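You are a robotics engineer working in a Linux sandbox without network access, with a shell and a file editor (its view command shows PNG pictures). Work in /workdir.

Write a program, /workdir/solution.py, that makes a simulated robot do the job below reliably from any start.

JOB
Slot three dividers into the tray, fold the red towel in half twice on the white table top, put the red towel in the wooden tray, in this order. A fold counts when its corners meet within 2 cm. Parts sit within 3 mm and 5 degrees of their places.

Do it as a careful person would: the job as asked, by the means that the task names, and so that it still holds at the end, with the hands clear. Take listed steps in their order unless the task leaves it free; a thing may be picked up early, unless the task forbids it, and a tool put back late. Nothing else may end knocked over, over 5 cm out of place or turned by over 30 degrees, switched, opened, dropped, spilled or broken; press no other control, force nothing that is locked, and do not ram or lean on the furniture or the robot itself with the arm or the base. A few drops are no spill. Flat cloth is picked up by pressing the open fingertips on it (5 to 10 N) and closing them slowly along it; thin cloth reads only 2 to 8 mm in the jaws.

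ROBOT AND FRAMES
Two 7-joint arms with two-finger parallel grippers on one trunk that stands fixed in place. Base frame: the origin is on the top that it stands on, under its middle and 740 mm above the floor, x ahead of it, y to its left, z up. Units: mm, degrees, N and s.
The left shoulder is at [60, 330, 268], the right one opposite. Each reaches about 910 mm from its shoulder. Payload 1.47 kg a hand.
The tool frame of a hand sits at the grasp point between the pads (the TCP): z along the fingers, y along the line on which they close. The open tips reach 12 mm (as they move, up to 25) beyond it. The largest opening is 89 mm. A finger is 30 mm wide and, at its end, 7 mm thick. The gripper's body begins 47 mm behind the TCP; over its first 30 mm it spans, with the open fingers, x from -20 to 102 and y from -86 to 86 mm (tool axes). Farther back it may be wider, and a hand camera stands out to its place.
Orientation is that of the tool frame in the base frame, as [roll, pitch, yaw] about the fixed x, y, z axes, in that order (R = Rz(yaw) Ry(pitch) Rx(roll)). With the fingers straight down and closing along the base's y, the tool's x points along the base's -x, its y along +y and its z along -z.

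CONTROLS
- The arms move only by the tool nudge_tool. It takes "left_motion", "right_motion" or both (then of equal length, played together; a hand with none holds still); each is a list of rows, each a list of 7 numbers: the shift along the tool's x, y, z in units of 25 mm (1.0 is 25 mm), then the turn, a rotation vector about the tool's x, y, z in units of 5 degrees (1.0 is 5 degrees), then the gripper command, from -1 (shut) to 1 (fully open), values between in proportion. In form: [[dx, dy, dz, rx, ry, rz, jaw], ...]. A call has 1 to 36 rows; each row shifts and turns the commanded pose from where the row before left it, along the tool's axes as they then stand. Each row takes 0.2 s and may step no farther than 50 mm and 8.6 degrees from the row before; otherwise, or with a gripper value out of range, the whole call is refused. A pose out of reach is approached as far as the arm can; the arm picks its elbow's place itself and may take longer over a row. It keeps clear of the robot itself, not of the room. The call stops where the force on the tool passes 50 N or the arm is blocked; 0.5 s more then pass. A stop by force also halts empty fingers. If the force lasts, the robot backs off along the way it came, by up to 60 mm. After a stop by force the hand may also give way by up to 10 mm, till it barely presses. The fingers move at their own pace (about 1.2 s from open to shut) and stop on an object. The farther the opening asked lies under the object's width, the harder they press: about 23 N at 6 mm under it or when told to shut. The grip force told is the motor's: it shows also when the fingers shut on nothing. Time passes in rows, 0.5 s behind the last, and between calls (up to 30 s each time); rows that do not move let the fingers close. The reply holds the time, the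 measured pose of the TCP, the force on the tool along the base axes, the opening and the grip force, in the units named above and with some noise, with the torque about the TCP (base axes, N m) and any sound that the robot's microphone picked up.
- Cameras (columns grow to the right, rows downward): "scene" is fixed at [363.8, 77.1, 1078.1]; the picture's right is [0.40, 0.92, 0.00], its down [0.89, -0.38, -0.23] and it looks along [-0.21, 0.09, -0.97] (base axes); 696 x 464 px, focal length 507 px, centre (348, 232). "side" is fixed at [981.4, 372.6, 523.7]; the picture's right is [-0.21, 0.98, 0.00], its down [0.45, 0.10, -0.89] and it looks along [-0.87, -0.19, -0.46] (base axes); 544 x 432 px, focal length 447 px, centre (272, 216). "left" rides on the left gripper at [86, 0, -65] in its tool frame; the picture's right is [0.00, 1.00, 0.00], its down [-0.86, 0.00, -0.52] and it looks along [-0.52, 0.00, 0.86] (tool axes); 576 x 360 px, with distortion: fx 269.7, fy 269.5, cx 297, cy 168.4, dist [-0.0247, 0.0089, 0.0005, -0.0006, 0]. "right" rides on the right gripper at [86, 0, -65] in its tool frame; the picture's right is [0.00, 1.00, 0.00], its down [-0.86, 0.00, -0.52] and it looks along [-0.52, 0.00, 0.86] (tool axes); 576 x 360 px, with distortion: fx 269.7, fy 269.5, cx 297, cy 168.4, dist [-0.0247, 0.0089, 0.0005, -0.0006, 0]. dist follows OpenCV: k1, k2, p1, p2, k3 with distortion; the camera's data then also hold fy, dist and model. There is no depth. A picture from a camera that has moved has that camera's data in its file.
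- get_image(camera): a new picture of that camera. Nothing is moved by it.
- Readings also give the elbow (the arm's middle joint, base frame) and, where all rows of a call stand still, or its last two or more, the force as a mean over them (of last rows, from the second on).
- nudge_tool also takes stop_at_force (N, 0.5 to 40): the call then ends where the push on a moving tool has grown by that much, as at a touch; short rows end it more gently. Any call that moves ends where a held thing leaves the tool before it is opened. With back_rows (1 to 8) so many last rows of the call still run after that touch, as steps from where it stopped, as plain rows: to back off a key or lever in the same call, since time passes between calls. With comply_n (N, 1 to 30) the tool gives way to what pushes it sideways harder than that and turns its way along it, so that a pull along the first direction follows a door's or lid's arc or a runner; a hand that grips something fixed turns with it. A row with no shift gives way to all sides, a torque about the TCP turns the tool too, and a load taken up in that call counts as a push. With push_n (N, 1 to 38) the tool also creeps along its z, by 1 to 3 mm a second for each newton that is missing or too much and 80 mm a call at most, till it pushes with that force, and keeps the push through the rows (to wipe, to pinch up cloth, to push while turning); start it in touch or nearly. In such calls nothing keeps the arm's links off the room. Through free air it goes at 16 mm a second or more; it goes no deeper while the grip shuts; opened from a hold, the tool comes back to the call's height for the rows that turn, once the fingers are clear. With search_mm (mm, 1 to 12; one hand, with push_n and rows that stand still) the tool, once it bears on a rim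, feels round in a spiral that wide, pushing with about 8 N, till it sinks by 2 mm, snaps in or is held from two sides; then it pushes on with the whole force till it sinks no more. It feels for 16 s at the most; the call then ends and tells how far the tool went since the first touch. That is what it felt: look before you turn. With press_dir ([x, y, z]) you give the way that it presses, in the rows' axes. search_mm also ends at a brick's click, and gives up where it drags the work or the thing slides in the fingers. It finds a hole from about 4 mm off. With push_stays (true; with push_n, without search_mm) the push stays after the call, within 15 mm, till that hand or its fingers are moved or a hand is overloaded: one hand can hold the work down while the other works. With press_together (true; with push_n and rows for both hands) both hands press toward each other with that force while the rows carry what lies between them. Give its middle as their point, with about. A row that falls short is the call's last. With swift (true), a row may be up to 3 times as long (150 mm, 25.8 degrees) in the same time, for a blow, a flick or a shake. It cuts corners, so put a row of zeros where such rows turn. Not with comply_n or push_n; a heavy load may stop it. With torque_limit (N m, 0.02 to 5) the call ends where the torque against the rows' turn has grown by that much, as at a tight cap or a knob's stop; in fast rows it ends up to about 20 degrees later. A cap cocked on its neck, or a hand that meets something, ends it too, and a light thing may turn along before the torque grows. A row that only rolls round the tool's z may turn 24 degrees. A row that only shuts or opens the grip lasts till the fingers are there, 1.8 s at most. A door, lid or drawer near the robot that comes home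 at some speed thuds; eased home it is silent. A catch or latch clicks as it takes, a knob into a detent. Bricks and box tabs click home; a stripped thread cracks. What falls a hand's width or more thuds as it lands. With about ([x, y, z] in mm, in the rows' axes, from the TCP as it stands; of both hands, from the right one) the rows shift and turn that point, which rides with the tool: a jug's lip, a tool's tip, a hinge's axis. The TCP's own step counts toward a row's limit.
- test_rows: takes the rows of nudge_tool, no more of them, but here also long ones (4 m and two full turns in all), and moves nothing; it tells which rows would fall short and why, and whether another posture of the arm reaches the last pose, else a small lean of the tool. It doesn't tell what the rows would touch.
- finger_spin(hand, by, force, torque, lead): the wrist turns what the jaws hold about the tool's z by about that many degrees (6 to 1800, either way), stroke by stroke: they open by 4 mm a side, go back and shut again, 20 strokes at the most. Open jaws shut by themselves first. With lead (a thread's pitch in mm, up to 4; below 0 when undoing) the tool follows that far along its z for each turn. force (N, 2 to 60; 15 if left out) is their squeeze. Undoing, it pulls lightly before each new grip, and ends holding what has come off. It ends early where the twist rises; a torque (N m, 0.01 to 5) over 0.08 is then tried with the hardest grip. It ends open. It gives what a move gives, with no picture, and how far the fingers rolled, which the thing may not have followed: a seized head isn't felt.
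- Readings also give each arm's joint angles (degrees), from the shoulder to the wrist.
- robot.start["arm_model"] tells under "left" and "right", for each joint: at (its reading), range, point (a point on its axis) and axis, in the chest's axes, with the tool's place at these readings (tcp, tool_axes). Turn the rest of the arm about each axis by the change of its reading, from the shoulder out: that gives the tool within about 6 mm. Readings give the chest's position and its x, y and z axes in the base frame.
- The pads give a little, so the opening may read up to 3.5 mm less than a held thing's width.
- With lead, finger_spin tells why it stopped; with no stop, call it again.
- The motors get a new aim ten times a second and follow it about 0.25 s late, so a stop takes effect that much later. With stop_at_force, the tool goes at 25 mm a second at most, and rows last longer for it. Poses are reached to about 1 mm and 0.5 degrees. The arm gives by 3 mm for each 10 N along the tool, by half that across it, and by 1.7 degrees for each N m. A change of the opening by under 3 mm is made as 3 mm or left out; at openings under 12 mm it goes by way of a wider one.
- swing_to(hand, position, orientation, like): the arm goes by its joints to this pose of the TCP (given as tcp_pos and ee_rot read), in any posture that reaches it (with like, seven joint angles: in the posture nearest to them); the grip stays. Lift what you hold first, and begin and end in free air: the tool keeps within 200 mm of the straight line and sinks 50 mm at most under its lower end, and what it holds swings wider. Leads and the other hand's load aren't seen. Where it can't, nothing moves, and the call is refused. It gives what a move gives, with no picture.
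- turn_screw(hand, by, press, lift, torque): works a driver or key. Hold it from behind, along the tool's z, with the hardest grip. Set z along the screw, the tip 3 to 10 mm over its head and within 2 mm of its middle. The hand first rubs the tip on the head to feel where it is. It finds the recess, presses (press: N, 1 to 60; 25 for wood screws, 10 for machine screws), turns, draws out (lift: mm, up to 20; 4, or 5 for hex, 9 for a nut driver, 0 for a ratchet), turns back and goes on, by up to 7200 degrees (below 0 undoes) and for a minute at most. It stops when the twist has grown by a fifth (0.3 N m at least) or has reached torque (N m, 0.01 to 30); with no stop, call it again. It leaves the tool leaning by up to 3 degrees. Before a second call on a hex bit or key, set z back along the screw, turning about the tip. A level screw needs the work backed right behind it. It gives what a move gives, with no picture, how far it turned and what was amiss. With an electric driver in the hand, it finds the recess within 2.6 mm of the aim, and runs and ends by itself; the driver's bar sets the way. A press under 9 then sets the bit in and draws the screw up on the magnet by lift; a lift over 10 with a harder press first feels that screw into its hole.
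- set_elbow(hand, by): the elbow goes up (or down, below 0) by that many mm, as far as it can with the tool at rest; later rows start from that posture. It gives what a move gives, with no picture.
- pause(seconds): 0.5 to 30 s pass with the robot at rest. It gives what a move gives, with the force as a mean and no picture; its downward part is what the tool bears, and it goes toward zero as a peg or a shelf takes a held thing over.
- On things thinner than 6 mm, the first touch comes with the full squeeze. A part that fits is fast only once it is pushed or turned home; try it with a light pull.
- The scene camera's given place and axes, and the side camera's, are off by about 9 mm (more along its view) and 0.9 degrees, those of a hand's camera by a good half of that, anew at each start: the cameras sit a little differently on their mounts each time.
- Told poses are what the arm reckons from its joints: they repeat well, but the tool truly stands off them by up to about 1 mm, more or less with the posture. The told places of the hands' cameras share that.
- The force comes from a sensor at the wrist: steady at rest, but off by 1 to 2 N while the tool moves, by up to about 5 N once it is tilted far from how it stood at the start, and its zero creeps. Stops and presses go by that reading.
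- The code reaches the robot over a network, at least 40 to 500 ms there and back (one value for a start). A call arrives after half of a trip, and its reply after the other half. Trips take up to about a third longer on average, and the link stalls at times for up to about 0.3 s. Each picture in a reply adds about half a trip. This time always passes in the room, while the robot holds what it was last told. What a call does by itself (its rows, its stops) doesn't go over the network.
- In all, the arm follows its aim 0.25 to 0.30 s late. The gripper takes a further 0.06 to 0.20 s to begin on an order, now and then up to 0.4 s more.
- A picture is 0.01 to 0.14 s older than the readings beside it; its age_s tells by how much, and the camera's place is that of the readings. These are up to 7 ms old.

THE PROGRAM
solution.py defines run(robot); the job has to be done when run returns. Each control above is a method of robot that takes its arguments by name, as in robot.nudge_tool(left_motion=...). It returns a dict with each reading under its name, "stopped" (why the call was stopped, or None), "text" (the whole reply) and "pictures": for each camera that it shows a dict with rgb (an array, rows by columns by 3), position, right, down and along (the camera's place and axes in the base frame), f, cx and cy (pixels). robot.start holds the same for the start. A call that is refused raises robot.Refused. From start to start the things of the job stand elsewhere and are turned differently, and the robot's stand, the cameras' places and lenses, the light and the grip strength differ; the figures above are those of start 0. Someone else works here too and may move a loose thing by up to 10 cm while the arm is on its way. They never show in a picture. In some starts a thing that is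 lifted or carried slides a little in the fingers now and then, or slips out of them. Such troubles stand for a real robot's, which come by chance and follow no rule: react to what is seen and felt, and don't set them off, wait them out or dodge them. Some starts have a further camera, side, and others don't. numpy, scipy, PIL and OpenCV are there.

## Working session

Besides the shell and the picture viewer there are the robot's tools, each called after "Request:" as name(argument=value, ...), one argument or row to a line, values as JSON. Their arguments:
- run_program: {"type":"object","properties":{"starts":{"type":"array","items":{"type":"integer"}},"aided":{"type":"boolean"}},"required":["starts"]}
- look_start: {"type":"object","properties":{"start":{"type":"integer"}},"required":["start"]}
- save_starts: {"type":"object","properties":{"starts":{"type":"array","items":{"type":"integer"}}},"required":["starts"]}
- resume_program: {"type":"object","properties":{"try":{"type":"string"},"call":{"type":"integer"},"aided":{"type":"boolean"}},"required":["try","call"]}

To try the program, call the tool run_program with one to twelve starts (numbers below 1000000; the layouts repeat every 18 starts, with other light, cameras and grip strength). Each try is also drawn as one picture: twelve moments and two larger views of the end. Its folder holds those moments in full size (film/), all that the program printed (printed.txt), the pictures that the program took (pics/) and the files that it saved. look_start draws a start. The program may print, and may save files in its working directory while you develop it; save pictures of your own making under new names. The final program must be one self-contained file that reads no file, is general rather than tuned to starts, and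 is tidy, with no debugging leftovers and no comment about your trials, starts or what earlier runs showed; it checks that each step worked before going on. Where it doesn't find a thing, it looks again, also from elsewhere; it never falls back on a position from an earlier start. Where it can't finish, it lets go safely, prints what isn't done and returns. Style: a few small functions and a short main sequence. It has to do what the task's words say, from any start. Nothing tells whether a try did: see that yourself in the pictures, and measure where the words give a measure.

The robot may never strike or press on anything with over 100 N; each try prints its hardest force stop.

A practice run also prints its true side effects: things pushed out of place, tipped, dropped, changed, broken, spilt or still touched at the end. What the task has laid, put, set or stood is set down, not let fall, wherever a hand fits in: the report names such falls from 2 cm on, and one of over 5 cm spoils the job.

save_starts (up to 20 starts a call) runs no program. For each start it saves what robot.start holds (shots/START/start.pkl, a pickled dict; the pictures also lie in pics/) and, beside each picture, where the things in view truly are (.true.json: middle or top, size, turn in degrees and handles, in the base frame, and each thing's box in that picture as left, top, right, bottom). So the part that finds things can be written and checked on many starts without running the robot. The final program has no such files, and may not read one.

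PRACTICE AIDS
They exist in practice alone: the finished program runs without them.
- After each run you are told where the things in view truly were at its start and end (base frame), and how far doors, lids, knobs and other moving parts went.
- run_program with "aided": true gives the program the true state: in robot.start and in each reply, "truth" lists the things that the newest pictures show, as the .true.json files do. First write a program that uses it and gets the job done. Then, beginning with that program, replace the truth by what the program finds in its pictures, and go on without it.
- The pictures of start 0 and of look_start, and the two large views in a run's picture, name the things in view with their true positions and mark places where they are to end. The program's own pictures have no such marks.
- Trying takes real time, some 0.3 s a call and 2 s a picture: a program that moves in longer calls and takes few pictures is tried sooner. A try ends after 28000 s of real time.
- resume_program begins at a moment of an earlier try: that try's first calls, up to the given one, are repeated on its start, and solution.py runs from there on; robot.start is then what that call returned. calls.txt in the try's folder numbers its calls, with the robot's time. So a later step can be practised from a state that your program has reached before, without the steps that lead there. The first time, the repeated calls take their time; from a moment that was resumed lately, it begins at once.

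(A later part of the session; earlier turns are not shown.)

```bash
cd /workdir; cat dev/tow.py | head -520
```

```text
# ---------------------------------------------------------------- handling the towel
# `side` is 1 where the tray stands on the left and -1 where it stands on the right.
MIDDLE = 150.       # of the free part of the table, toward the tray
HALFWAY = 330.      # how far ahead the towel's middle comes to lie as it is laid out


def abreast(x, middle, span, z, splay=85.):
    """Poses of both hands side by side, their camera sides turned outward by `splay`; height and splay may be given for each."""
    return {hand: [x, middle + SIDE[hand] * span / 2, height, SIDE[hand] * angle]
            for hand, height, angle in zip(HANDS, z * np.ones(2), splay * np.ones(2))}


def carry(rig, waypoints, step=14.):
    """Move the hands that hold the towel through waypoints."""
    for goals in waypoints:
        need(rig.move(goals, step) and all(map(rig.holds, goals)), 'the towel slipped or was out of reach')


def press(rig, spots, span, force, toward=(0., 0.), roll=0.):
    """Press the fingertips on the cloth, `span` apart; `spots` gives x, y, heading and maybe pitch for each hand.

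    `roll` raises the fingertip that stands `toward` one side.
    """
    def at(z):
        return {hand: np.r_[spot[:2], z, np.r_[spot[2:], 0][:2], roll * np.dot(toward, unit(spot[2] + 90))] for hand, spot in spots.items()}

    for hand, above in at(120).items():
        rig.jaw[hand] = span
        if np.linalg.norm(rig.pose(hand)[:3] - above[:3]) > 70:
            rig.swing(hand, above)
    need(rig.move(at(80), 25) and rig.move(at(48), 25), 'the hand did not reach the towel')
    rig.move(at(8), 4, stop_at_force=4)
    rig.grip(dict.fromkeys(spots, span), 4, push_n=force)


def pinch(rig, spots, span, force, toward=(0., 0.), roll=0.):
    """Close the fingertips along the cloth and lift it a little; with `toward`, one finger stands and the other strokes that way."""
    press(rig, spots, span, force, toward, roll)
    if rig.grip(dict.fromkeys(spots, 0), 13, np.multiply(toward, span / 2 - 2), 1.3 * roll, push_n=force):
        rig.grip(dict.fromkeys(spots, 0), 3, push_n=force)
    show(rig, 'closed') #D
    rig.move({hand: np.r_[rig.pose(hand)[:2], 48, spot[2:]] for hand, spot in spots.items()}, 8)
    show(rig, 'pinched') #D
    return all(map(rig.holds, spots))


def iron(rig, hand, spot, way):
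    """Hold the cloth down with one fingertip and slide the other one away from it."""
    press(rig, {hand: [*spot, heading_near(bearing(way) + 90, bearing(spot - SHOULDER[hand]))]}, 13, 8, way, 2)
    rig.grip({hand: 81}, 13, 34 * way, push_n=8)
    rig.shift(hand, 85)
    truth(rig, 'ironed') #D


def stretch(rig, middle, span, most, height, splay=85.):
    """Lift the towel with both hands and part them until it is taut; gives their distance."""
    def pull():
        return (rig.read('right', 'wrist_force')[1] - rig.read('left', 'wrist_force')[1]) / 2

    carry(rig, [abreast(350, middle, span, height, splay)], 25)
    slack = pull()
    while span < most and pull() < slack + .8:
        span += 6
        carry(rig, [abreast(350, middle, span, height, splay)])
    show(rig, f'taut {span}') #D
    return span - 6


def find_tip(rig, side):
    """The towel's foremost tip, wherever it lies, and the bearing that leads inward from it."""
    near, far = HANDS[::side]
    for hand, spot in ((near, [400, 150 * side]), (near, [330, 520 * side]), (far, [400, -250 * side])):
        rig.park(OTHER[hand])
        with suppress(Setback):
            outline = towel_outline(rig.look(hand, spot, 450), 8)
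            tip = outline[np.argmax(outline @ [1, .3 * side])]
            if abs(tip[1] - spot[1]) < 300:
                return tip, bearing(outline[np.linalg.norm(outline - tip, axis=1) < 70].mean(0) - tip)
    raise Setback('the towel is not in view')


def take_up(rig, side, keep=None):
    """Get the towel into one hand, from any state; a hold low over the table is given up, except that of the hand to `keep`."""
    near, far = HANDS[::side]
    for hand in (far, near):
        if rig.pose(hand)[2] < 200 and not (hand == keep and rig.holds(hand)):
            rig.grip({hand: max(60, rig.jaw[hand])})
            rig.shift(hand, max(150, rig.pose(hand)[2]))
            rig.park(hand)
    if len(rig.holders()) == 2:
        rig.grip({near: OPEN})
    for inside in (33, 40, 50, 65):
        if rig.holders():
            return
        tip, inward = find_tip(rig, side)
        spot = tip + inside * unit(inward)
        log('tip', tip, inward) #D
        hand = near if np.linalg.norm(spot - SHOULDER[near]) < 680 else far
        rig.park(OTHER[hand])
        if not pinch(rig, {hand: [*spot, heading_near(inward, bearing(spot - SHOULDER[hand]))]}, inside + 17, 8):
            rig.shift(hand, 150)
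    need(rig.holders(), 'the towel was not caught')


def put_down(rig):
    """Lower what the hands hold to the middle of the table and let go."""
    hands = rig.holders()
    if hands:
        rig.move({hand: [330, 130 * SIDE[hand], 200, 0] for hand in hands}, 25)
    for hand in hands:
        rig.shift(hand, 35, 5, stop_at_force=6)
        rig.grip({hand: 60})


def hang(rig, hand, axis, twisted=0.):
    carry(rig, [{hand: [*axis, 690, bearing(axis - SHOULDER[hand]) + twisted, 20]}], 30)


def take_lowest(rig, hand, axis, misses):
    """Take the lowest tip of the hanging towel between the pads; gives its height, or None."""
    def view(heading, height):
        rig.swing(hand, [*(axis + 170 * unit(heading)), height, heading, -60])
        return rig.picture(hand)

    headings, twists = SIDE[hand] * np.array([97, 76, 55]), np.roll([0, 65, -65, 30, -30], -2 * misses)
    hang(rig, OTHER[hand], axis, twists[0] * SIDE[hand])
    pic = view(headings[1], 360)
    rays = hanging_tips(pic)
    if not len(rays):
        return None
    height = pic.position[2] + rays[0, 2] / np.linalg.norm(rays[0, :2]) * np.linalg.norm(axis - pic.position[:2])
    for i, widest in enumerate((33, 48, 48)):
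        if i:
            hang(rig, OTHER[hand], axis, twists[i] * SIDE[hand])
            rig.call('pause', seconds=3.)
        found = lowest_tip([view(heading, np.clip(height + 75, 260, 500)) for heading in headings], axis)
        log('lowest', found) #D
        if found:
            tip, ahead = found[0], unit(headings)[0]
            widths = np.where((tip[0] + 340 * ahead < 570) & (tip[0] + 200 * ahead > 275), found[1], 99)
            if min(widths) < widest:
                break
    if not found:
        return None
    heading = headings[np.argmin(widths)]
    rig.move({hand: [*(tip[:2] + 90 * unit(heading)), tip[2] + 10, heading, -90]})
    rig.move({hand: [*(tip[:2] + 5 * unit(heading)), tip[2] + 10, heading, -90]}, 25)
    rig.grip({hand: 0})
    rig.shift(hand, tip[2] + 40, 20)
    show(rig, 'air') #D
    return tip[2] if rig.holds(hand) else None


def take_diagonal(rig, side):
    """Pass the towel from hand to hand by its lowest tip until two opposite corners are held; gives about their distance."""
    axis, misses = np.array([310, 70 * side]), 0
    for _ in range(7):
        if not rig.holders():
            take_up(rig, side)
        holder = rig.holders()[0]
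        helper = OTHER[holder]
        rig.grip({helper: OPEN})
        rig.park(helper)
        rig.shift(holder, max(250, rig.pose(holder)[2]))
        height = take_lowest(rig, helper, axis, misses)
        if height is None:
            misses += 1
            continue
        length = 690 - height
        log('length', length) #D
        if length > 485:
            return length
        rig.move(abreast(340, axis[1], length - 20, 450), 30)
        rig.move({holder: [340, axis[1] + SIDE[holder] * .35 * length, 450 - .3 * length, 85 * SIDE[holder]],
                  helper: [340, axis[1] - SIDE[holder] * .35 * length, 450 + .3 * length, 85 * SIDE[helper]]}, 30)
        if rig.holds(helper):
            rig.grip({holder: OPEN})
    put_down(rig)
    raise Setback('two opposite corners were not caught')


def let_go(rig, hands, middle):
    rig.grip(dict.fromkeys(hands, 60))
    rig.move({hand: abreast(280, middle, 420, 260, 45)[hand] for hand in hands})


def view_corners(rig, hand, middle, end):
    return rig.look(hand, [400, middle + 60 * SIDE[end]], 240, 0, 15)


def take_corner(rig, hand, middle, end):
    """Pinch the trailing corner on one hand's side (`end`), with the pleat along its short edge; gives its name, or None.

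    The hand on that side comes with its wrist wound outward, for the turn that it will have to make.
    """
    for opening, force, flaw in ((44, 8, 1.4), (48, 9, 1.7), (52, 10, 1.7)):
        corner = trailing_corner(view_corners(rig, hand, middle, end), middle, SIDE[end])
        log('corner', corner) #D
        if corner.flaw > flaw:
            return None
        heading = wrap(corner.inward + 180 - 45 * SIDE[end])
        inset = np.array([20, 10 + opening / 2]) + .7 * max(0, corner.gap - 5)
        spot = corner.point - quadrant(heading) @ (inset * [1, SIDE[end]])
        if hand == end:
            azimuth = bearing(spot - SHOULDER[hand])
            heading = azimuth + np.clip(heading + 180 * SIDE[hand] - azimuth, -168, 168)
        if pinch(rig, {hand: [*spot, heading]}, opening, force):
            return corner.name


def draw_diagonal(rig, middle, span):
    """Draw the towel, held by opposite corners, onto the table, so that the other two corners trail as flaps."""
    carry(rig, [abreast(350, middle, span - 80, 400)], 25)
    span = stretch(rig, middle, span - 54, span, 400) - 6
    carry(rig, [abreast(x, middle, span, z) for x, z in ((545, 305), (300, 172), (195, 75))], 18)


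def take_flaps(rig, upper, middle):
    """Let go of the drawn towel and take both flaps, the upper one first; tells whether that worked."""
    let_go(rig, HANDS, middle)
    if take_corner(rig, upper, middle, upper) is None:
        return False
    carry(rig, [{upper: abreast(260, middle, 280, 130)[upper]}], 25)
    return take_corner(rig, OTHER[upper], middle, OTHER[upper]) is not None


def take_short_edge(rig, first, middle):
    """With a long edge held, draw the corner under one hand onto the table and take it with the other; gives its name, or None."""
    second = OTHER[first]
    rise = 170 * (np.array(HANDS) == second)
    span = np.linalg.norm(rig.pose(first)[:2] - rig.pose(second)[:2]) - 25
    carry(rig, [abreast(300, middle, span - 20, 200)], 25)
    span = np.sqrt(stretch(rig, middle, span, 420, 400) ** 2 - 170 ** 2)
    carry(rig, [abreast(545, middle, span, 320 + rise)], 20)
    carry(rig, [abreast(x, middle, span, z) for x, z in ((300, 180 + rise), (195, 85 + rise), (195, 85))], 18)
    let_go(rig, [second], middle)
    return take_corner(rig, second, middle - 45 * SIDE[first], first)


def take_edge(rig, side):
    """Get the ends of a short edge into the hands; gives the name of each hand's corner and the hand that took its corner first.

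    A tip taken in the air is twisted, so each hand swaps it for a corner that trails flat as the towel is drawn onto the table.
    The first hand has to take the upper flap, or the other one would hook over the edge. The far hand is to hold an even corner:
    those stick out a little and stay flat, as the second fold needs it. Where that doesn't suit, the other diagonal does.
    """
    (near, far), middle, span = HANDS[::side], 140 * side, None
    for attempt in range(8):
        if not span:
            take_up(rig, side, far if attempt else None)
            span, first = take_diagonal(rig, side), near
        draw_diagonal(rig, middle, span)
        let_go(rig, [first], middle)
        pic, span = view_corners(rig, first, middle, first), None
        flap = trailing_corner(pic, middle, SIDE[first])
        log('flap', first, flap, rig.state['t']) #D
        if flap.flaw > 1.4:
            continue
        upper = first if lies_on_top(pic, flap, SIDE[first]) else OTHER[first]
        if upper != first or flap.name % 2 != (first == near):
            span, first = take_flaps(rig, upper, middle) and 450, upper
        elif take_corner(rig, first, middle, first) is not None:
            name = take_short_edge(rig, first, MIDDLE * side)
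            if name is not None and name % 2 == (first == far):
                return {OTHER[first]: name, first: name ^ 1}, first
    raise Setback('a short edge was not caught')


def lay_out(rig, middle, first):
    """Lay the towel, held by a short edge, flat on the table; the hand that took its corner first turns along with it."""
    splay = np.where(np.array(HANDS) == first, -85, 85)
    carry(rig, [abreast(350, middle, 230, 250, splay)], 25)
    span = stretch(rig, middle, 270, 330, 480, splay)
    need(span < 324, 'a long edge was taken for a short one')
    carry(rig, [abreast(550, middle, span, 462, splay)], 20)
    rig.call('pause', seconds=1.5)
    truth(rig, 'curtain') #D
    carry(rig, [abreast(x, middle, span, z, splay) for x, z in ((545, 420), (190, 70))], 28)
    let_go(rig, HANDS, middle)


def first_fold(rig, side, names):
    """Pinch the middles of both long edges, lift the towel so that its halves hang together, and lay it down."""
    (near, far), middle = HANDS[::side], MIDDLE * side
    for force in (8, 9, 10):
        rig.park(far)
        pic = rig.look(near, [460, middle], 450, 0, 14)
        outline = towel_outline(pic)
        ends = stripe_ends(pic, outline, np.array([HALFWAY, outline[np.abs(outline[:, 0] - HALFWAY) < 30, 1].mean()]))
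        heading, width = bearing(ends['left'] - ends['right']) - 90, np.linalg.norm(ends['left'] - ends['right']) + 45
        log('ends', ends, heading, width) #D
        need(-45 < width - SHORT < 28 and abs(heading) < 15, 'the towel did not lie flat')
        spots = {hand: [*(end + unit(heading) * (7 if names[hand] > 1 else 0)), heading + 90 * SIDE[hand]] for hand, end in ends.items()}
        rig.swing(near, abreast(280, middle, 420, 260, 45)[near])
        if pinch(rig, spots, 46, force):
            break
        let_go(rig, HANDS, middle)
    need(len(rig.holders()) == 2, 'the long edges were not caught')
    span = stretch(rig, middle, 259, 300, 270)
    carry(rig, [abreast(515, middle, span, 250)])
    rig.call('pause', seconds=2.)
    truth(rig, 'double') #D
    carry(rig, [abreast(x, middle, span, z) for x, z in ((295, 130), (226, 45))])
    carry(rig, [abreast(213, middle, span, 28)], 6)
    rig.grip(dict.fromkeys(HANDS, 60), 6)
    rig.move(abreast(213, middle, span, 90))
    let_go(rig, HANDS, middle)


def second_fold(rig, side):
    """Pinch both ends of the doubled towel's far edge and lay that edge on the near one."""
    near, far = HANDS[::side]
    out, inset, pitch, tilt = {near: -1, far: 1}, {near: 8, far: 40}, {near: 0, far: -10}, {near: .5, far: 1}
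    rig.park(far)
    outline = towel_outline(rig.look(near, [380, MIDDLE * side], 360), 3)
    centre, heading, size, filled = rectangle(outline)
    log('rect', centre, heading, size, filled) #D
    need(np.all(np.abs(size - [LONG / 2, SHORT + 5]) < [11, 18]) and filled > .95, 'the first fold was not true')
    ways = quadrant(heading) * [1, side]
    ends = {near: centre - ways @ size / 2, far: outer_corner(outline, ways * [1, -1])}
    spots = {hand: [*(ends[hand] + ways @ [-inset[hand] * out[hand], 18]), heading + 90 - 90 * out[hand], pitch[hand]] for hand in out}
    need(pinch(rig, spots, 44, 7, ways[:, 1], 3.5), 'the doubled edge was not caught')
    held = {hand: rig.pose(hand)[:2] for hand in out}
    span, reach = (held[far] - held[near]) @ ways[:, 0], (ends[far] - held[far]) @ ways[:, 0]
    bite = np.mean([(held[hand] - ends[hand]) @ ways[:, 1] for hand in out])
    aim = {hand: held[hand] + (190 - side * (held[near] + held[far])[1] / 2) * ways[:, 1] for hand in out}

    def at(short, z, roll=0):
        return {hand: [*(aim[hand] - short * ways[:, 1]), z, *spots[hand][2:], -roll * side * out[hand] * tilt[hand]] for hand in out}

    carry(rig, [at(180, 95)])
    behind = (rig.pose(far)[:2] - towel_outline(rig.picture(far)))
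    log('behind', (behind[np.abs(behind[:, 0]) < 50, 1] * side).max(initial=0)) #D
    need((behind[np.abs(behind[:, 0]) < 50, 1] * side).max(initial=0) < 35, 'the lower layer was left behind')
    carry(rig, [at(200, 162), at(162, 135), at(100, 85)])
    seen = {hand: outer_corner(towel_outline(rig.picture(hand)), ways * [out[hand], 1]) for hand in out}
    log('seen', seen, 'bite', bite) #D
    need(abs(seen[far][1] - aim[far][1]) < 60, 'the doubled towel did not lie flat')
    aim = {far: seen[far] - ways @ [reach, 0], near: seen[far] - ways @ [reach + span, (seen[far] - seen[near]) @ ways[:, 1]]}
    carry(rig, [at(bite + 13, 58, 15), at(bite - 12, 40, 25)], 8)
    rig.grip(dict.fromkeys(HANDS, 30), 3)
    rig.move(at(bite - 16, 85, 10), 10)
    rig.move(at(90, 220))
    rig.park(far)


def see_packet(rig, side, spot, z, name, heading=0.):
    """The twice folded towel, with corner `name` on top, as seen from above a spot."""
    pic = rig.look(HANDS[::side][0], spot + 62 * unit(heading), 340, heading)
    centre, heading, size, filled = rectangle(towel_outline(pic, z))
    packet = Packet(centre, heading, size, filled, *corner_stack(pic, quadrant(heading) * [1, side], name, z + 3))
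    log('packet', *packet) #D
    return packet


def smooth_edge(rig, side, name):
    """Iron the edge flat where the fingers have curled it; gives the packet as it lies then."""
    hand, packet = HANDS[::side][0], see_packet(rig, side, np.array([320, 125 * side]), 6, name)
    for insides in ((packet.size[0] - 20, 48, 17), (30,)):
        ways = quadrant(packet.heading) * [1, side]
        for inside in insides:
            iron(rig, hand, packet.corner - ways @ [inside, 55], ways[:, 1])
        packet = see_packet(rig, side, packet.centre, 6, name)
        if packet.short[1] < 12 and packet.flaw < 1:
            break
    return packet


def is_neat(packet, slack, hump=0.):
    """Whether a packet is a quarter of the towel with its corners together; a `slack` over 1 eases the limits, a `hump` may shorten it."""
    misfit = np.abs(packet.size - [207 - hump / 2, 160]) / [14 + hump / 2, 10]
    return max(*misfit, (1 - packet.filled) / (.05 + hump / 1000), np.linalg.norm(packet.short) / 15, packet.flaw / 1.1) < slack


def fold_towel(rig, side):
    """Fold the towel twice on the table; gives the packet and the name of the corner that lies on top."""
    names, first = take_edge(rig, side)
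    log('names', names, _C[0]) #D
    lay_out(rig, MIDDLE * side, first)
    first_fold(rig, side, names)
    second_fold(rig, side)
    top = names[HANDS[::side][1]]
    return smooth_edge(rig, side, top), top


def compartment(tray):
    """The middle of the tray's free part."""
    return tray.middle - 52 * unit(tray.heading)


def lay_off(rig, hand, onward, slack):
    """Set the folded towel's pinched end down, stroke it back out and draw some slack out of the rest."""
    rig.shift(hand, 22, 4, stop_at_force=3)
    rig.grip({hand: 86}, 17, -(41 + slack) * onward, push_n=7)
    rig.shift(hand, 130, 14)


def take_packet(rig, side, packet, name):
    """Gather up all layers of the folded towel near the end that has no corners; jaws that stay wide have jammed on a crease."""
    hand = HANDS[::side][0]
    for inside, widest in ((69, 9.5), (73, 9.5), (65, 11), (70, 14)):
        onward = unit(packet.heading)
        spot = packet.centre + (inside - packet.size[0] / 2) * onward
        if pinch(rig, {hand: [*spot, packet.heading + 90 * side]}, OPEN, 10, onward) and 3.5 < rig.read(hand, 'gripper_width') < widest:
            rig.picture(hand) #D
            return
        rig.picture(hand) #D
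        lay_off(rig, hand, onward, 6)
        packet = see_packet(rig, side, packet.centre, 6, name)
        need(is_neat(packet, 2), 'the folds came undone')
    raise Setback('the folded towel was not caught')


def stow_towel(rig, tray, packet, name):
    """Draw the folded towel in over the tray's front, so that it trails flat, and stroke out the pinch; gives the packet as it lies then."""
    side = int(np.sign(tray.middle[1]))
    hand, place, ahead = HANDS[::side][0], compartment(tray) - [0, 4 * side], heading_near(tray.heading, 0)
    front = (tray.middle - place) @ unit(ahead) + 230

    def at(x, z, roll=0):
        return {hand: [*(place + x * unit(ahead)), z, ahead + 90 * side, 0, roll * side]}

    take_packet(rig, side, packet, name)
    carry(rig, [{hand: rig.pose(hand) + [x, 0, z, 0, 0, 0]} for x, z in ((20, 50), (65, 105), (95, 165))], 16)
    truth(rig, 'hanging') #D
    carry(rig, [{hand: [place[0] + front, 300 * side, 220, 90 * side]}, at(front, 220), at(front, 170)], 25)
    carry(rig, [at(104, 132), at(52, 92, 10), at(14, 68, 20)], 14)
    carry(rig, [at(34, 42, 18), at(29, 40)], 6)
    show(rig, 'down'); rig.picture(hand) #D
    lay_off(rig, hand, unit(ahead), 16)
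    packet = see_packet(rig, side, place, 12, name, 90 * side)
    end = (packet.centre - place) @ unit(ahead) - packet.size[0] / 2
    if packet.size[0] < 190 and end > -85:
        press(rig, {hand: [*(place + (end + 14) * unit(ahead)), ahead + 90 * side]}, 13, 7)
        rig.grip({hand: 13}, 10, -min(205 - packet.size[0], end + 100) * unit(ahead), push_n=7)
        rig.shift(hand, 130, 14)
        packet = see_packet(rig, side, place, 12, name, 90 * side)
    return packet
```

```bash
cd /workdir; cat dev/off.py; cat dev/tv.py; ls; ls tries 2>/dev/null | tail -30
```

```text
import sys,json,glob,numpy as np,cv2
exec(open('/workdir/dev/final_a.py').read())
np.set_printoptions(precision=0,suppress=True)
def pics(run):
    for f in sorted(glob.glob(f'/workdir/runs/{run}/pics/*.png')):
        if 'scene' in f or 'side' in f: continue
        d=json.load(open(f[:-3]+'json')); d=dict(d); 
        yield f,d
def mk(f,d):
    d['rgb']=cv2.imread(f)[:,:,::-1].copy()
    return Picture(d,np.array(d['position']),np.array([d['right'],d['down'],d['along']]))
def mont(ims,labs,cols,out='/workdir/view/a.png'):
    h,w=ims[0].shape[:2]; M=np.zeros((-(-len(ims)//cols)*h,cols*w,3),np.uint8)
    for i,(im,l) in enumerate(zip(ims,labs)):
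        im=im.copy(); cv2.putText(im,l,(3,13),0,.45,(255,0,0),1); M[i//cols*h:i//cols*h+h,i%cols*w:i%cols*w+w]=im
    cv2.imwrite(out,M)


# ---------------------------------------------------------------- seeing the towel
LONG, SHORT, CHECK = 430., 320., 45.
MARGINS = ((39, 29), (39, 19), (29, 19), (29, 29))    # per corner: first stripe along its long and its short edge
Corner = namedtuple('Corner', 'point inward name flaw gap')
Packet = namedtuple('Packet', 'centre heading size filled corner short flaw')


def lifted(xy, z):
    return np.concatenate([xy, np.full(np.shape(xy)[:-1] + (1,), z)], -1)


def grid(xs, ys):
    return np.stack(np.meshgrid(xs, ys, indexing='ij'), -1).astype(float)


def redness(pic, xy, z=2.):
    _, red, yellow = pic.colour
    return pick(red - yellow * .8, pic.project(lifted(xy, z)))


def towel_outline(pic, z=2.):
    """The towel's outline at height z, a point every millimetre."""
    xy = grid(np.arange(-100, 650, 1.), np.arange(-760, 760, 1.))
    mask = (redness(pic, xy, z) > .42).astype(np.uint8)
    mask = cv2.morphologyEx(mask, cv2.MORPH_OPEN, np.ones((3, 3)))
    mask = cv2.morphologyEx(mask, cv2.MORPH_CLOSE, cv2.getStructuringElement(cv2.MORPH_ELLIPSE, (23, 23)))
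    contours = [c for c in cv2.findContours(mask, cv2.RETR_EXTERNAL, cv2.CHAIN_APPROX_NONE)[0] if cv2.contourArea(c) > 900]
    need(contours, 'the towel is not in view')
    contour = max(contours, key=cv2.contourArea)[:, 0]
    points = gaussian_filter1d(xy[contour[:, 1], contour[:, 0]], 1., axis=0, mode='wrap')
    way = np.r_[0, np.cumsum(np.linalg.norm(np.diff(points, axis=0), axis=1))]
    points = np.stack([np.interp(np.arange(way[-1]), way, c) for c in points.T], 1)
    return points[::int(np.sign(cv2.contourArea(points.astype(np.float32), True)))]


def tips(outline, arm=30):
    """The outline's sharp convex points, each with the bearing that leads inward."""
    behind, ahead = np.roll(outline, arm, 0) - outline, np.roll(outline, -arm, 0) - outline
    angle = (bearing(behind.T) - bearing(ahead.T)) % 360
    sharp = (angle == minimum_filter1d(angle, arm + 5, mode='wrap')) & (angle < 135)
    return zip(outline[sharp], (bearing(ahead.T) + angle / 2)[sharp])


def plaid(s, first):
    """Redness at distance s inside an edge whose first stripe lies at `first`."""
    return (.25 + .75 * np.clip((np.abs(wrap(s - first, CHECK)) - 5.2) / 4 + .5, 0, 1)) * np.clip(s / 3 + .5, 0, 1)


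def trailing_corner(pic, middle, side):
    """Of the outline's tips that point ahead on one side of the middle, the best match of a corner; `flaw` is under 1 for a true one."""
    s, wide = np.arange(-14, 72., 2), np.arange(-52, 86., 2)
    mask = np.float32((s[:, None] + s > 30) | (np.minimum(s[:, None], s) < -2))
    kinds = [(name, np.float32(np.outer(*[plaid(s, first) for first in margins[::-side]]))) for name, margins in enumerate(MARGINS)]
    outline, found = towel_outline(pic), [Corner(None, 0, 0, np.inf, 0)]
    for tip, inward in tips(outline):
        for angle in inward + np.arange(-26, 27, 2) if tip[0] > 280 and -15 < (tip[1] - middle) * side < 240 and unit(inward)[0] < -.4 else ():
            ways = quadrant(angle - 45).T
            patch = np.nan_to_num(redness(pic, tip + grid(wide, wide) @ ways), nan=.6)
            patch = np.float32(np.clip(patch / max(.5, np.percentile(patch[30:, 30:], 80)), 0, 1))
            power = cv2.matchTemplate(patch ** 2, mask, cv2.TM_CCORR)
            for name, pattern in kinds:
                errors = power - 2 * cv2.matchTemplate(patch, pattern * mask, cv2.TM_CCORR) + np.sum(pattern ** 2 * mask)
                error, _, at, _ = cv2.minMaxLoc(errors)
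                point = tip + (2 * np.array(at[::-1]) + wide[0] - s[0]) @ ways
                found.append(Corner(point, wrap(angle), name, np.sqrt(max(error, 0) / mask.sum()) / .15,
                                    np.linalg.norm(outline - point, axis=1).min()))
    return min(found, key=lambda corner: corner.flaw)


def lies_on_top(pic, corner, side):
    """Whether a trailing corner's pattern goes on along its long edge, where it crosses the other flap."""
    long, short = np.arange(60, 170., 2), np.arange(3, 50., 2)
    pattern = np.outer(*map(plaid, (long, short), MARGINS[corner.name]))
    patches = [redness(pic, corner.point + grid(long + shift, short) @ unit(corner.inward + angle + side * np.array([45, -45])).T)
               for angle in range(-5, 6) for shift in (-3, 0, 3)]
    log('top', min(np.nanmean((np.clip(patch / max(.5, np.nanpercentile(patch, 80)), 0, 1) - pattern) ** 2) for patch in patches) ** .5 / .15) #D
    return min(np.nanmean((np.clip(patch / max(.5, np.nanpercentile(patch, 80)), 0, 1) - pattern) ** 2) for patch in patches) < .16 ** 2


def red_mask(pic, least=.45):
    """The largest red patch of a picture, with its pale stripes filled in; `least` is the redness that counts toward its size."""
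    _, red, yellow = pic.colour
    red = cv2.medianBlur(red - 1.2 * np.maximum(yellow, 0), 3)
    mask = cv2.morphologyEx(np.uint8(red > .13), cv2.MORPH_CLOSE, cv2.getStructuringElement(cv2.MORPH_ELLIPSE, (11, 11)))
    labels = cv2.connectedComponents(mask)[1]
    sizes = np.bincount(labels[red > least], minlength=1)
    sizes[0] = 200
    return (labels == sizes.argmax()) & (mask > 0)


def hanging_tips(pic):
    """Rays to the lowest points of the towel, lowest first, in a picture that is upside down."""
    mask = red_mask(pic)
    rows = gaussian_filter1d(np.where(mask.any(0), mask.argmax(0), 360.), .7) + 1e-6 * np.arange(mask.shape[1])
    columns = np.flatnonzero((rows == minimum_filter1d(rows, 25)) & mask.any(0))
    pixels = sorted(((u, mask[:, u].argmax()) for u in columns), key=lambda pixel: pixel[1])[:4]
    return pic.rays(pixels) if pixels else []


def lowest_tip(pics, axis):
    """The lowest tip of a towel that hangs about an upright axis, and how wide it looks in each picture; or None."""
    points = [meeting([pic.position for pic in pics], rays) for rays in product(*map(hanging_tips, pics))]
    points = [(tip[2] + 5 * miss, tip) for tip, miss in points if miss < 12 and np.linalg.norm(tip[:2] - axis) < 140]
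    if not points:
        return None
    tip = min(points, key=lambda point: point[0])[1]
    across = np.arange(-45, 46.)[:, None]
    return tip, [np.nansum(pick(np.float32(red_mask(pic)), pic.project(tip + [0, 0, 25] + across * pic.axes[0]))) for pic in pics]


def stripe_place(profile, s):
    """Where a profile of redness, sampled at the places s, has its pale stripes; and how clear they are."""
    wave = np.mean((np.mean(profile) - profile) * np.exp(2j * np.pi * s / CHECK)) / np.mean(profile)
    return np.angle(wave) / 2 / np.pi * CHECK, abs(wave)


def stripe_ends(pic, outline, point):
    """For each hand, where the cross stripe nearest to a point comes within 20 mm of the towel's long edge on that side."""
    def centred(at):
        s = np.arange(-CHECK, CHECK)
        place, clear = stripe_place(redness(pic, at + grid(s, np.arange(-15, 16, 3))).mean(1), s)
        log('stripe', at, place, clear) #D
        need(clear > .08, 'the towel did not lie flat')
        return at + [place, 0]

    ends = dict.fromkeys(HANDS, centred(point))
    for hand, _ in product(HANDS, range(9)):
        room = cv2.pointPolygonTest(np.float32(outline), ends[hand], True) - 20
        ends[hand] = centred(ends[hand] + [0, SIDE[hand] * min(room, 25)])
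    return ends


def outer_corner(outline, ways):
    """Where the outline's outermost edges toward two ways (columns) meet."""
    way = outline @ ways
    tip = way[way.sum(1).argmax()]
    return ways @ np.percentile(way[np.linalg.norm(way - tip, axis=1) < 35], 85, axis=0)


def rectangle(outline):
    """Middle, heading and size of the smallest rectangle round an outline, and the share of it that is filled."""
    heading = wrap(cv2.minAreaRect(np.float32(outline))[2], 90)
    low, high = np.percentile(outline @ quadrant(heading), [8, 92], axis=0)
    return quadrant(heading) @ (low + high) / 2, heading, high - low, cv2.contourArea(np.float32(outline)) / np.prod(high - low)


def corner_stack(pic, ways, name, z):
    """The folded towel's outer corner toward two ways (columns), how far short of it corner `name` lies on top, and its flaw there."""
    way = towel_outline(pic, z) @ ways
    tip = way[way.sum(1).argmax()]
    edges = way[np.linalg.norm(way - tip, axis=1) < 35].max(0)
    s, wide = np.arange(3, 76., 1.5), np.arange(-6, 100., 1.5)
    pattern, found = np.float32(np.outer(*[plaid(s, first) for first in MARGINS[name]])), []
    for angle in range(-10, 11, 2):
        patch = np.nan_to_num(redness(pic, (edges - grid(wide, wide) @ quadrant(angle).T) @ ways.T, z))
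        patch = np.float32(np.clip(patch / max(.4, np.percentile(patch, 70)), 0, 1))
        error, _, at, _ = cv2.minMaxLoc(cv2.matchTemplate(patch, pattern, cv2.TM_SQDIFF))
        found.append((quadrant(angle) @ (1.5 * np.array(at[::-1]) + wide[0] - s[0]), np.sqrt(max(error, 0) / pattern.size) / .2))
    return ways @ edges, *min(found, key=lambda match: match[1])
__pycache__
dev
pics
runs
shots
solution.py
start0
view
```

```bash
cd /workdir; cat dev/x29.py; cat dev/st.py; cat dev/div.py; ls -t dev | head -20
```

```text
_lay = lay_off
def lay_off(rig, hand, onward, slack): _lay(rig, hand, onward, slack if slack < 10 else -12)
@guarded
def run(robot):
    rig = resumed(robot); side = -1; middle = MIDDLE * side; span = 271
    log('RESUMED')
    try:
        carry(rig, [abreast(x, middle, span, z) for x, z in ((295, 130), (226, 45))])
        carry(rig, [abreast(213, middle, span, 28)], 6)
        rig.grip(dict.fromkeys(HANDS, 60), 6)
        rig.move(abreast(213, middle, span, 90))
        let_go(rig, HANDS, middle)
        second_fold(rig, side)
        packet = see_packet(rig, side, np.array([320, 125 * side]), 6, 2)
        packet = stow_towel(rig, Tray(np.array([177.5, -549.]), 0.), packet, 2)
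        take_up(rig, side)
        truth(rig, 'taken')
        end = rig.state['t'] + 100
        global take_lowest
        _tl = take_lowest
        def take_lowest(*a):
            need(rig.state['t'] < end, 'enough'); r = _tl(*a); truth(rig, 'held'); return r
        take_diagonal(rig, side)
    except Setback as e:
        log('SETBACK', e); truth(rig, 'setback')
import re,sys,glob,numpy as np
np.set_printoptions(precision=0,suppress=True)
for d in sorted(glob.glob('/workdir/runs/'+sys.argv[1])):
    s=int(d.split('start')[1]); side=1 if s%18 in (0,3,8,9,10,13,17) else -1
    top=int(sys.argv[2]) if len(sys.argv)>2 else None; out=[]; L=open(d+'/log.txt').read().split('\n')
    for i,l in enumerate(L):
        if l.startswith('names'): top=eval(re.search(r'{.*}',l)[0])['right' if side>0 else 'left']
        m=re.search(r'T #\d+ (\w+) t ([\d.]+).*?(\[\[.*?\]\]), ([\d.]+), ([\d.]+)',l)
        if m and m[1] in ('seepacket',) and top is not None:
            C=np.array(eval(m[3]),float); order=[top,3-top,(top+2)%4,top^1]
            D=(C[order]-[*C[order[3],:2],0])*[1,side,1]; sp=np.linalg.norm(C[:,None]-C,axis=2).max(); sp2=np.linalg.norm((C[:,None]-C)[...,:2],axis=2).max()
            p=re.sub(r'(\.\d\d)\d+',r'\1',re.sub(r' +',' ',L[i+1]))
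            out.append(f"  {'TRAY ' if abs(C[0,1])>400 else 'table'} {m[2]:>6} "+' '.join('(%3d %3d %2d)'%tuple(x) for x in D[:3])+f" z4 {D[3,2]:.0f} sp {sp:.0f}/{sp2:.0f} top {m[5]} | "+p[p.find(']')+1:][:90])
        if l.startswith(('SETBACK','STOWED','Traceback')): out.append('  '+l[:100])
    print('==',s,'AB'[side<0],'top',top); print('\n'.join(out))


# ---------------------------------------------------------------- handling the dividers
# `side` is 1 where the tray stands on the left and -1 where it stands on the right.
CARRY = 200.    # height at which a divider clears all things, even if it hangs askew


def lookouts(rig, side):
    """Pictures from high up that cover the table between them."""
    near, far = HANDS[::side]
    for hand, x, y in ((near, 390, -40), (near, 380, 330), (near, 330, 620), (near, 520, 100), (far, 390, -330)):
        rig.stand_clear(OTHER[hand])
        yield rig.look(hand, [x, y * side], 450)


def find_tray(rig):
    for x in (400, 330, 480):
        for hand in HANDS:
            tray = see_tray(rig.look(hand, [x, 480 * SIDE[hand]], 500))
            if tray:
                return see_tray(rig.look(hand, tray.middle + [0, 60 * SIDE[hand]], 420, 90 * SIDE[hand])) or tray
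    raise Setback('the tray is not in view')


def inspect_tray(rig, tray):
    """The tray as it stands now, the dividers that are seated in it by their slots, and the picture."""
    side = int(np.sign(tray.middle[1]))
    for height in (330, 450, 330, 330):
        above = in_slot(tray, SLOTS[1]).middle + in_slot(tray, 0).axes @ [60, 0, 0]
        pic = rig.look(HANDS[::side][0], above, height, 90 * side)
        seen = see_tray(pic, tray)
        if seen and np.linalg.norm(seen.middle - tray.middle) < 25:
            return seen, {slot: in_slot(seen, slot) for slot in SLOTS if is_seated(pic, in_slot(seen, slot))}, pic
        tray = seen or find_tray(rig)
    raise Setback('the tray is not in view')


def pose_for(hold, middle, axes):
    """The tool's pose that holds a divider that way; `axes` are the divider's length, the way between the fingers and the way along them."""
    return pose_of(hold.hand, middle + axes @ [hold.offset, 0, -20 if hold.by_edges else -25], axes @ turn([0, hold.pitch, 0]))


def best_grasp(side, divider):
    """How to take a divider, and the tool's pose for it: by its edges if it lies flat, else by its faces."""
    by_edges, found = abs(divider.axes[2, 1]) > .7, []
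    hands, down = HANDS[::-side if by_edges else side], divider.axes[:, 1 if by_edges else 2]
    for (offset, pitch), hand, way in product(((30, 0), (60, 0), (80, -20)), hands, (1, -1)):
        x, z, hold = divider.axes[:, 0] * way, down * -np.sign(down[2]), Hold(hand, offset, pitch, by_edges)
        pose = pose_for(hold, divider.middle, np.c_[x, np.cross(z, x), z])
        wrist, camera = backed(pose, 180)[:2], pose[:2] + 105 * x[:2]
        own, twist = wrist - SHOULDER[hand], abs(wrap(pose[3] - bearing(wrist - SHOULDER[hand])))
        room = min(0, np.hypot(*own) - 215, 700 - np.hypot(*own), np.linalg.norm(wrist - SHOULDER[OTHER[hand]]) - 148, 2 * (145 - twist),
                   np.hypot(*wrist) - 140, max(wrist[0] - 65, wrist[1] * SIDE[hand]),
                   *[np.linalg.norm(point - post) - 105 for post in (0, *SHOULDER.values()) for point in (camera, pose[:2])])
        found.append((hands.index(hand) + offset / 100 - pitch / 10 + twist / 1000 - room, hold, pose))
    return min(found, key=lambda grasp: grasp[0])[1:]


def find_divider(rig, side, pic, others):
    """Find a divider besides some others, and look at it from right above, and from both sides too if it doesn't stand upright."""
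    near, far = HANDS[::side]
    patches = (spot_divider(pic, pic.hit([[297, 168]], 30)[0, :2], 460, others) for pic in chain([pic], lookouts(rig, side)))
    patch = next(filter(None, patches), None)
    need(patch, 'no further divider is in view')
    hand = near if np.linalg.norm(patch[0] - SHOULDER[near]) < 720 else far
    rig.stand_clear(OTHER[hand])

    def view(across):
        distance = np.linalg.norm(spot - SHOULDER[hand])
        ahead = heading_near(heading, 0 if distance > 300 else bearing(spot - SHOULDER[hand]))
        return rig.look(hand, spot + quadrant(ahead) @ [np.clip(300 - distance, 30, 90), across], 260, ahead, 20)

    for _ in range(3):
        spot, heading, _ = patch
        pic = view(0)
        patch = spot_divider(pic, spot, 260, others, .004) or spot_divider(pic, spot, 260, others)
        need(patch, 'a divider was lost from view')
        if np.linalg.norm(patch[0] - spot) < 12 and abs(wrap(patch[1] - heading, 180)) < 15:
            break
    spot, heading, width = patch
    if width < 25:
        return fit_divider([pic], np.r_[spot, 29], attitude(heading), (14, 7, 3, 2), [.02, .05, 3, 9, 3, .05, .1])
    pics = [pic, view(70), view(-70)]
    fits = [fit_divider(pics, pic.hit(pic.project(np.r_[spot, 30]), z)[0], attitude(heading, 0, roll), (22, 12, 6, 3, 2), [.02] * 6 + [9])
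            for z in (5, 30, 55) for roll in (-45, 0, 45, 90)]
    return max(fits, key=lambda fit: fit.share)


def backed(pose, distance):
    return np.r_[pose[:3] - distance * attitude(*pose[3:])[:, 2], pose[3:]]


def bring(rig, hand, *poses, arc=False):
    for pose in poses:
        need(rig.move({hand: pose}, 35, arc) and rig.holds(hand), 'a divider slipped or was out of reach')


def hand_over(rig, hold):
    """Pass a divider to the other hand, which takes it by its faces at the free end."""
    giver, taken = hold.hand, Hold(OTHER[hold.hand], 62, 0, False)
    rig.park(taken.hand)
    pose = pose_for(hold, np.array([310, 0, 150]), attitude(180, 0, 45 * hold.by_edges * SIDE[giver]))
    bring(rig, giver, [300, 0, CARRY, rig.pose(giver)[3], hold.pitch], pose)
    for _ in range(3):
        held = held_divider(rig.picture(giver), rig.read(giver, 'tcp_pos'), rig.axes(giver), hold)
        log('to hand over', held.middle, angles_of(held.axes), held.share); dv(rig) #D
        x, z = -held.axes[:, 0], held.axes[:, 2] * -np.sign(held.axes[2, 2])
        pose = pose_for(taken, held.middle, np.c_[x, np.cross(z, x), z])
        rig.grip({taken.hand: 50})
        rig.swing(taken.hand, backed(pose, 80) + [40, 0, 0, 0, 0, 0])
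        rig.move({taken.hand: backed(pose, 60)})
        if rig.move({taken.hand: pose}, 15, stop_at_force=8):
            rig.grip({taken.hand: 0})
        show(rig, 'handed') #D
        if rig.holds(taken.hand):
            withdraw(rig, giver, 70 if hold.by_edges else 40)
            return taken
        withdraw(rig, taken.hand, 50)
        need(rig.holds(giver), 'a divider slipped')
    raise Setback('a divider was missed by the other hand')


def withdraw(rig, hand, opening):
    """Open a hand and take it away from the other one."""
    rig.grip({hand: opening})
    rig.move({hand: backed(rig.pose(hand), 70)}, 25)
    rig.move({hand: [300, 160 * SIDE[hand], 300, rig.pose(hand)[3]]})
    rig.stand_clear(hand)


def fetch_divider(rig, side, divider):
    """Get a divider into the hand on the tray's side, upright and held by its faces."""
    hold, pose = best_grasp(side, divider)
    hand, width, opening = (hold.hand, 47, 64) if hold.by_edges else (hold.hand, 6, 26)
    log('divider', divider.middle, divider.share, hold, pose); dv(rig) #D
    rig.stand_clear(OTHER[hand])
    rig.jaw[hand] = opening
    rig.swing(hand, backed(pose, 90))
    need(rig.move({hand: backed(pose, 40)}, 25), 'a divider is out of reach')
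    rig.move({hand: backed(pose, -3 * hold.by_edges)}, 5 if hold.by_edges else 12, stop_at_force=3 if hold.by_edges else 6)
    if hold.by_edges:
        rig.move({hand: backed(rig.pose(hand), 3)})
    rig.grip({hand: 0})
    show(rig, 'gripped') #D
    if abs(rig.read(hand, 'gripper_width') - width) > 4:
        rig.grip({hand: opening})
    rig.shift(hand, CARRY, 20)
    need(rig.holds(hand), 'a divider was missed')
    while hold.by_edges or hold.pitch or SIDE[hold.hand] != side:
        hold = hand_over(rig, hold)
    return hold


def press_home(rig, hand, place):
    """Push a divider that stands proud of its slot down with the shut fingertips."""
    rig.shift(hand, 115)
    rig.grip({hand: 0})
    rig.move({hand: [*place.middle[:2], 110, bearing(place.axes[:, 0])]})
    rig.shift(hand, 74, 4, stop_at_force=15)
    show(rig, 'pressed home'); dv(rig) #D


def insert_divider(rig, hold, tray, slot):
    """Lower the held divider into a slot; where it lands on a rim or rib, lift it, look again and try a little to the side."""
    hand, side, lever = hold.hand, SIDE[hold.hand], 0
    if rig.pose(hand)[1] * side < 200:
        bring(rig, hand, [360, 220 * side, CARRY, 10 * side], arc=True)
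    for along, across in ((0, 0), (0, 1.5), (0, -1.5), (1.5, 0), (0, 0), (3, 0), (1.5, 3), (1.5, -3)):
        for _ in range(3):
            place, known = in_slot(tray, slot), tray
            rig.swing(hand, [*(place.middle[:2] + 30 * place.axes[:2, 0]), CARRY, bearing(place.axes[:, 0]), 10])
            need(rig.holds(hand), 'a divider slipped')
            pic = rig.picture(hand)
            tray = see_tray(pic, known)
            need(tray, 'the tray was lost from view')
            if np.linalg.norm(tray.middle - known.middle) < 10:
                break
        tcp, axes, place = rig.read(hand, 'tcp_pos'), rig.axes(hand), in_slot(tray, slot)
        held = held_divider(pic, tcp, axes, hold)
        log('held', axes.T @ (held.middle - tcp), Rotation.from_matrix(axes.T @ held.axes).as_rotvec(degrees=True), held.share, 'place', place.middle); dv(rig, hand) #D
        need(held.share > .5 and (tcp - held.middle) @ held.axes[:, 2] > -41 and abs(held.axes[:, 0] @ axes[:, 2]) < .25, 'a divider slid in the fingers')
        back = place.axes @ held.axes.T
        seat = place.middle + place.axes @ [-1.2 - along * np.sign(lever), across, 0] + back @ (tcp - held.middle)
        above, below = (pose_of(hand, seat + [0, 0, z], back @ axes) for z in (44, -4))
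        bring(rig, hand, above, above)
        log('above', rig.pose(hand) - above) #D
        before = rig.read(hand, 'wrist_torque')
        rig.move({hand: below}, 4, stop_at_force=10)
        lever = (rig.read(hand, 'wrist_torque') - before) @ place.axes[:, 1]
        show(rig, 'down %.1f lever %.2f' % (rig.pose(hand)[2] - seat[2], lever)) #D
        proud = (rig.pose(hand)[2] - seat[2]) * rig.holds(hand)
        if proud < 8:
            rig.grip({hand: 22})
            if proud > 2:
                press_home(rig, hand, place)
            return
        rig.move({hand: above}, 15)
    raise Setback('a divider did not go into its slot')


def set_down(rig, hand, tray):
    """Stand a held divider on the tray's free floor, or else lower it to the table's middle, and let go."""
    if SIDE[hand] * tray.middle[1] > 0 and rig.read(hand, 'gripper_width') < 10:
        heading = heading_near(tray.heading, 0)
        pose = [*(tray.middle - 55 * unit(tray.heading) + 35 * unit(heading)), CARRY, heading]
    else:
        pose = [320, 120 * np.sign(tray.middle[1]), CARRY, -40 * SIDE[hand]]
    rig.shift(hand, CARRY)
    rig.swing(hand, pose)
    if rig.holds(hand):
        rig.shift(hand, 20, 5, stop_at_force=6)
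        show(rig, 'set down') #D
        rig.grip({hand: rig.read(hand, 'gripper_width') + 20})


def slot_dividers(rig, tray):
    """Fill the tray's slots; gives the tray as it stands then. A fallen divider that is missed waits a round, as it may lean on another."""
    side, missed = int(np.sign(tray.middle[1])), []
    for _ in range(14):
        for hand in HANDS:
            if rig.pose(hand)[2] < 140:
                rig.shift(hand, 150, 20)
        rig.stand_clear(HANDS[::side][1])
        tray, seated, pic = inspect_tray(rig, tray)
        if len(seated) == len(SLOTS):
            return tray
        others, missed = [*seated.values(), *missed], []
        try:
            divider = find_divider(rig, side, pic, others)
            if abs(divider.axes[2, 2]) < .9 and len(others) < 2:
                missed = [divider]
            hold, missed = fetch_divider(rig, side, divider), []
            insert_divider(rig, hold, tray, next(slot for slot in SLOTS if slot not in seated))
        except Setback as setback:
            log('SETBACK', setback, rig.state['t'], _C[0]) #D
            print(f'{rig.state["t"]:.0f} s: looking over the dividers again ({setback}).')
            for hand in rig.holders():
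                set_down(rig, hand, tray)
    raise Setback('the dividers are not all in their slots')
off3.py
off2.py
off1.py
off.py
final_a.py
div.py
cam.py
dv.py
final.py
x29.py
main.py
tow.py
st.py
var.json
tow13.py
cap.py
div_old2.py
x28.py
rl.sh
tow12.py
```

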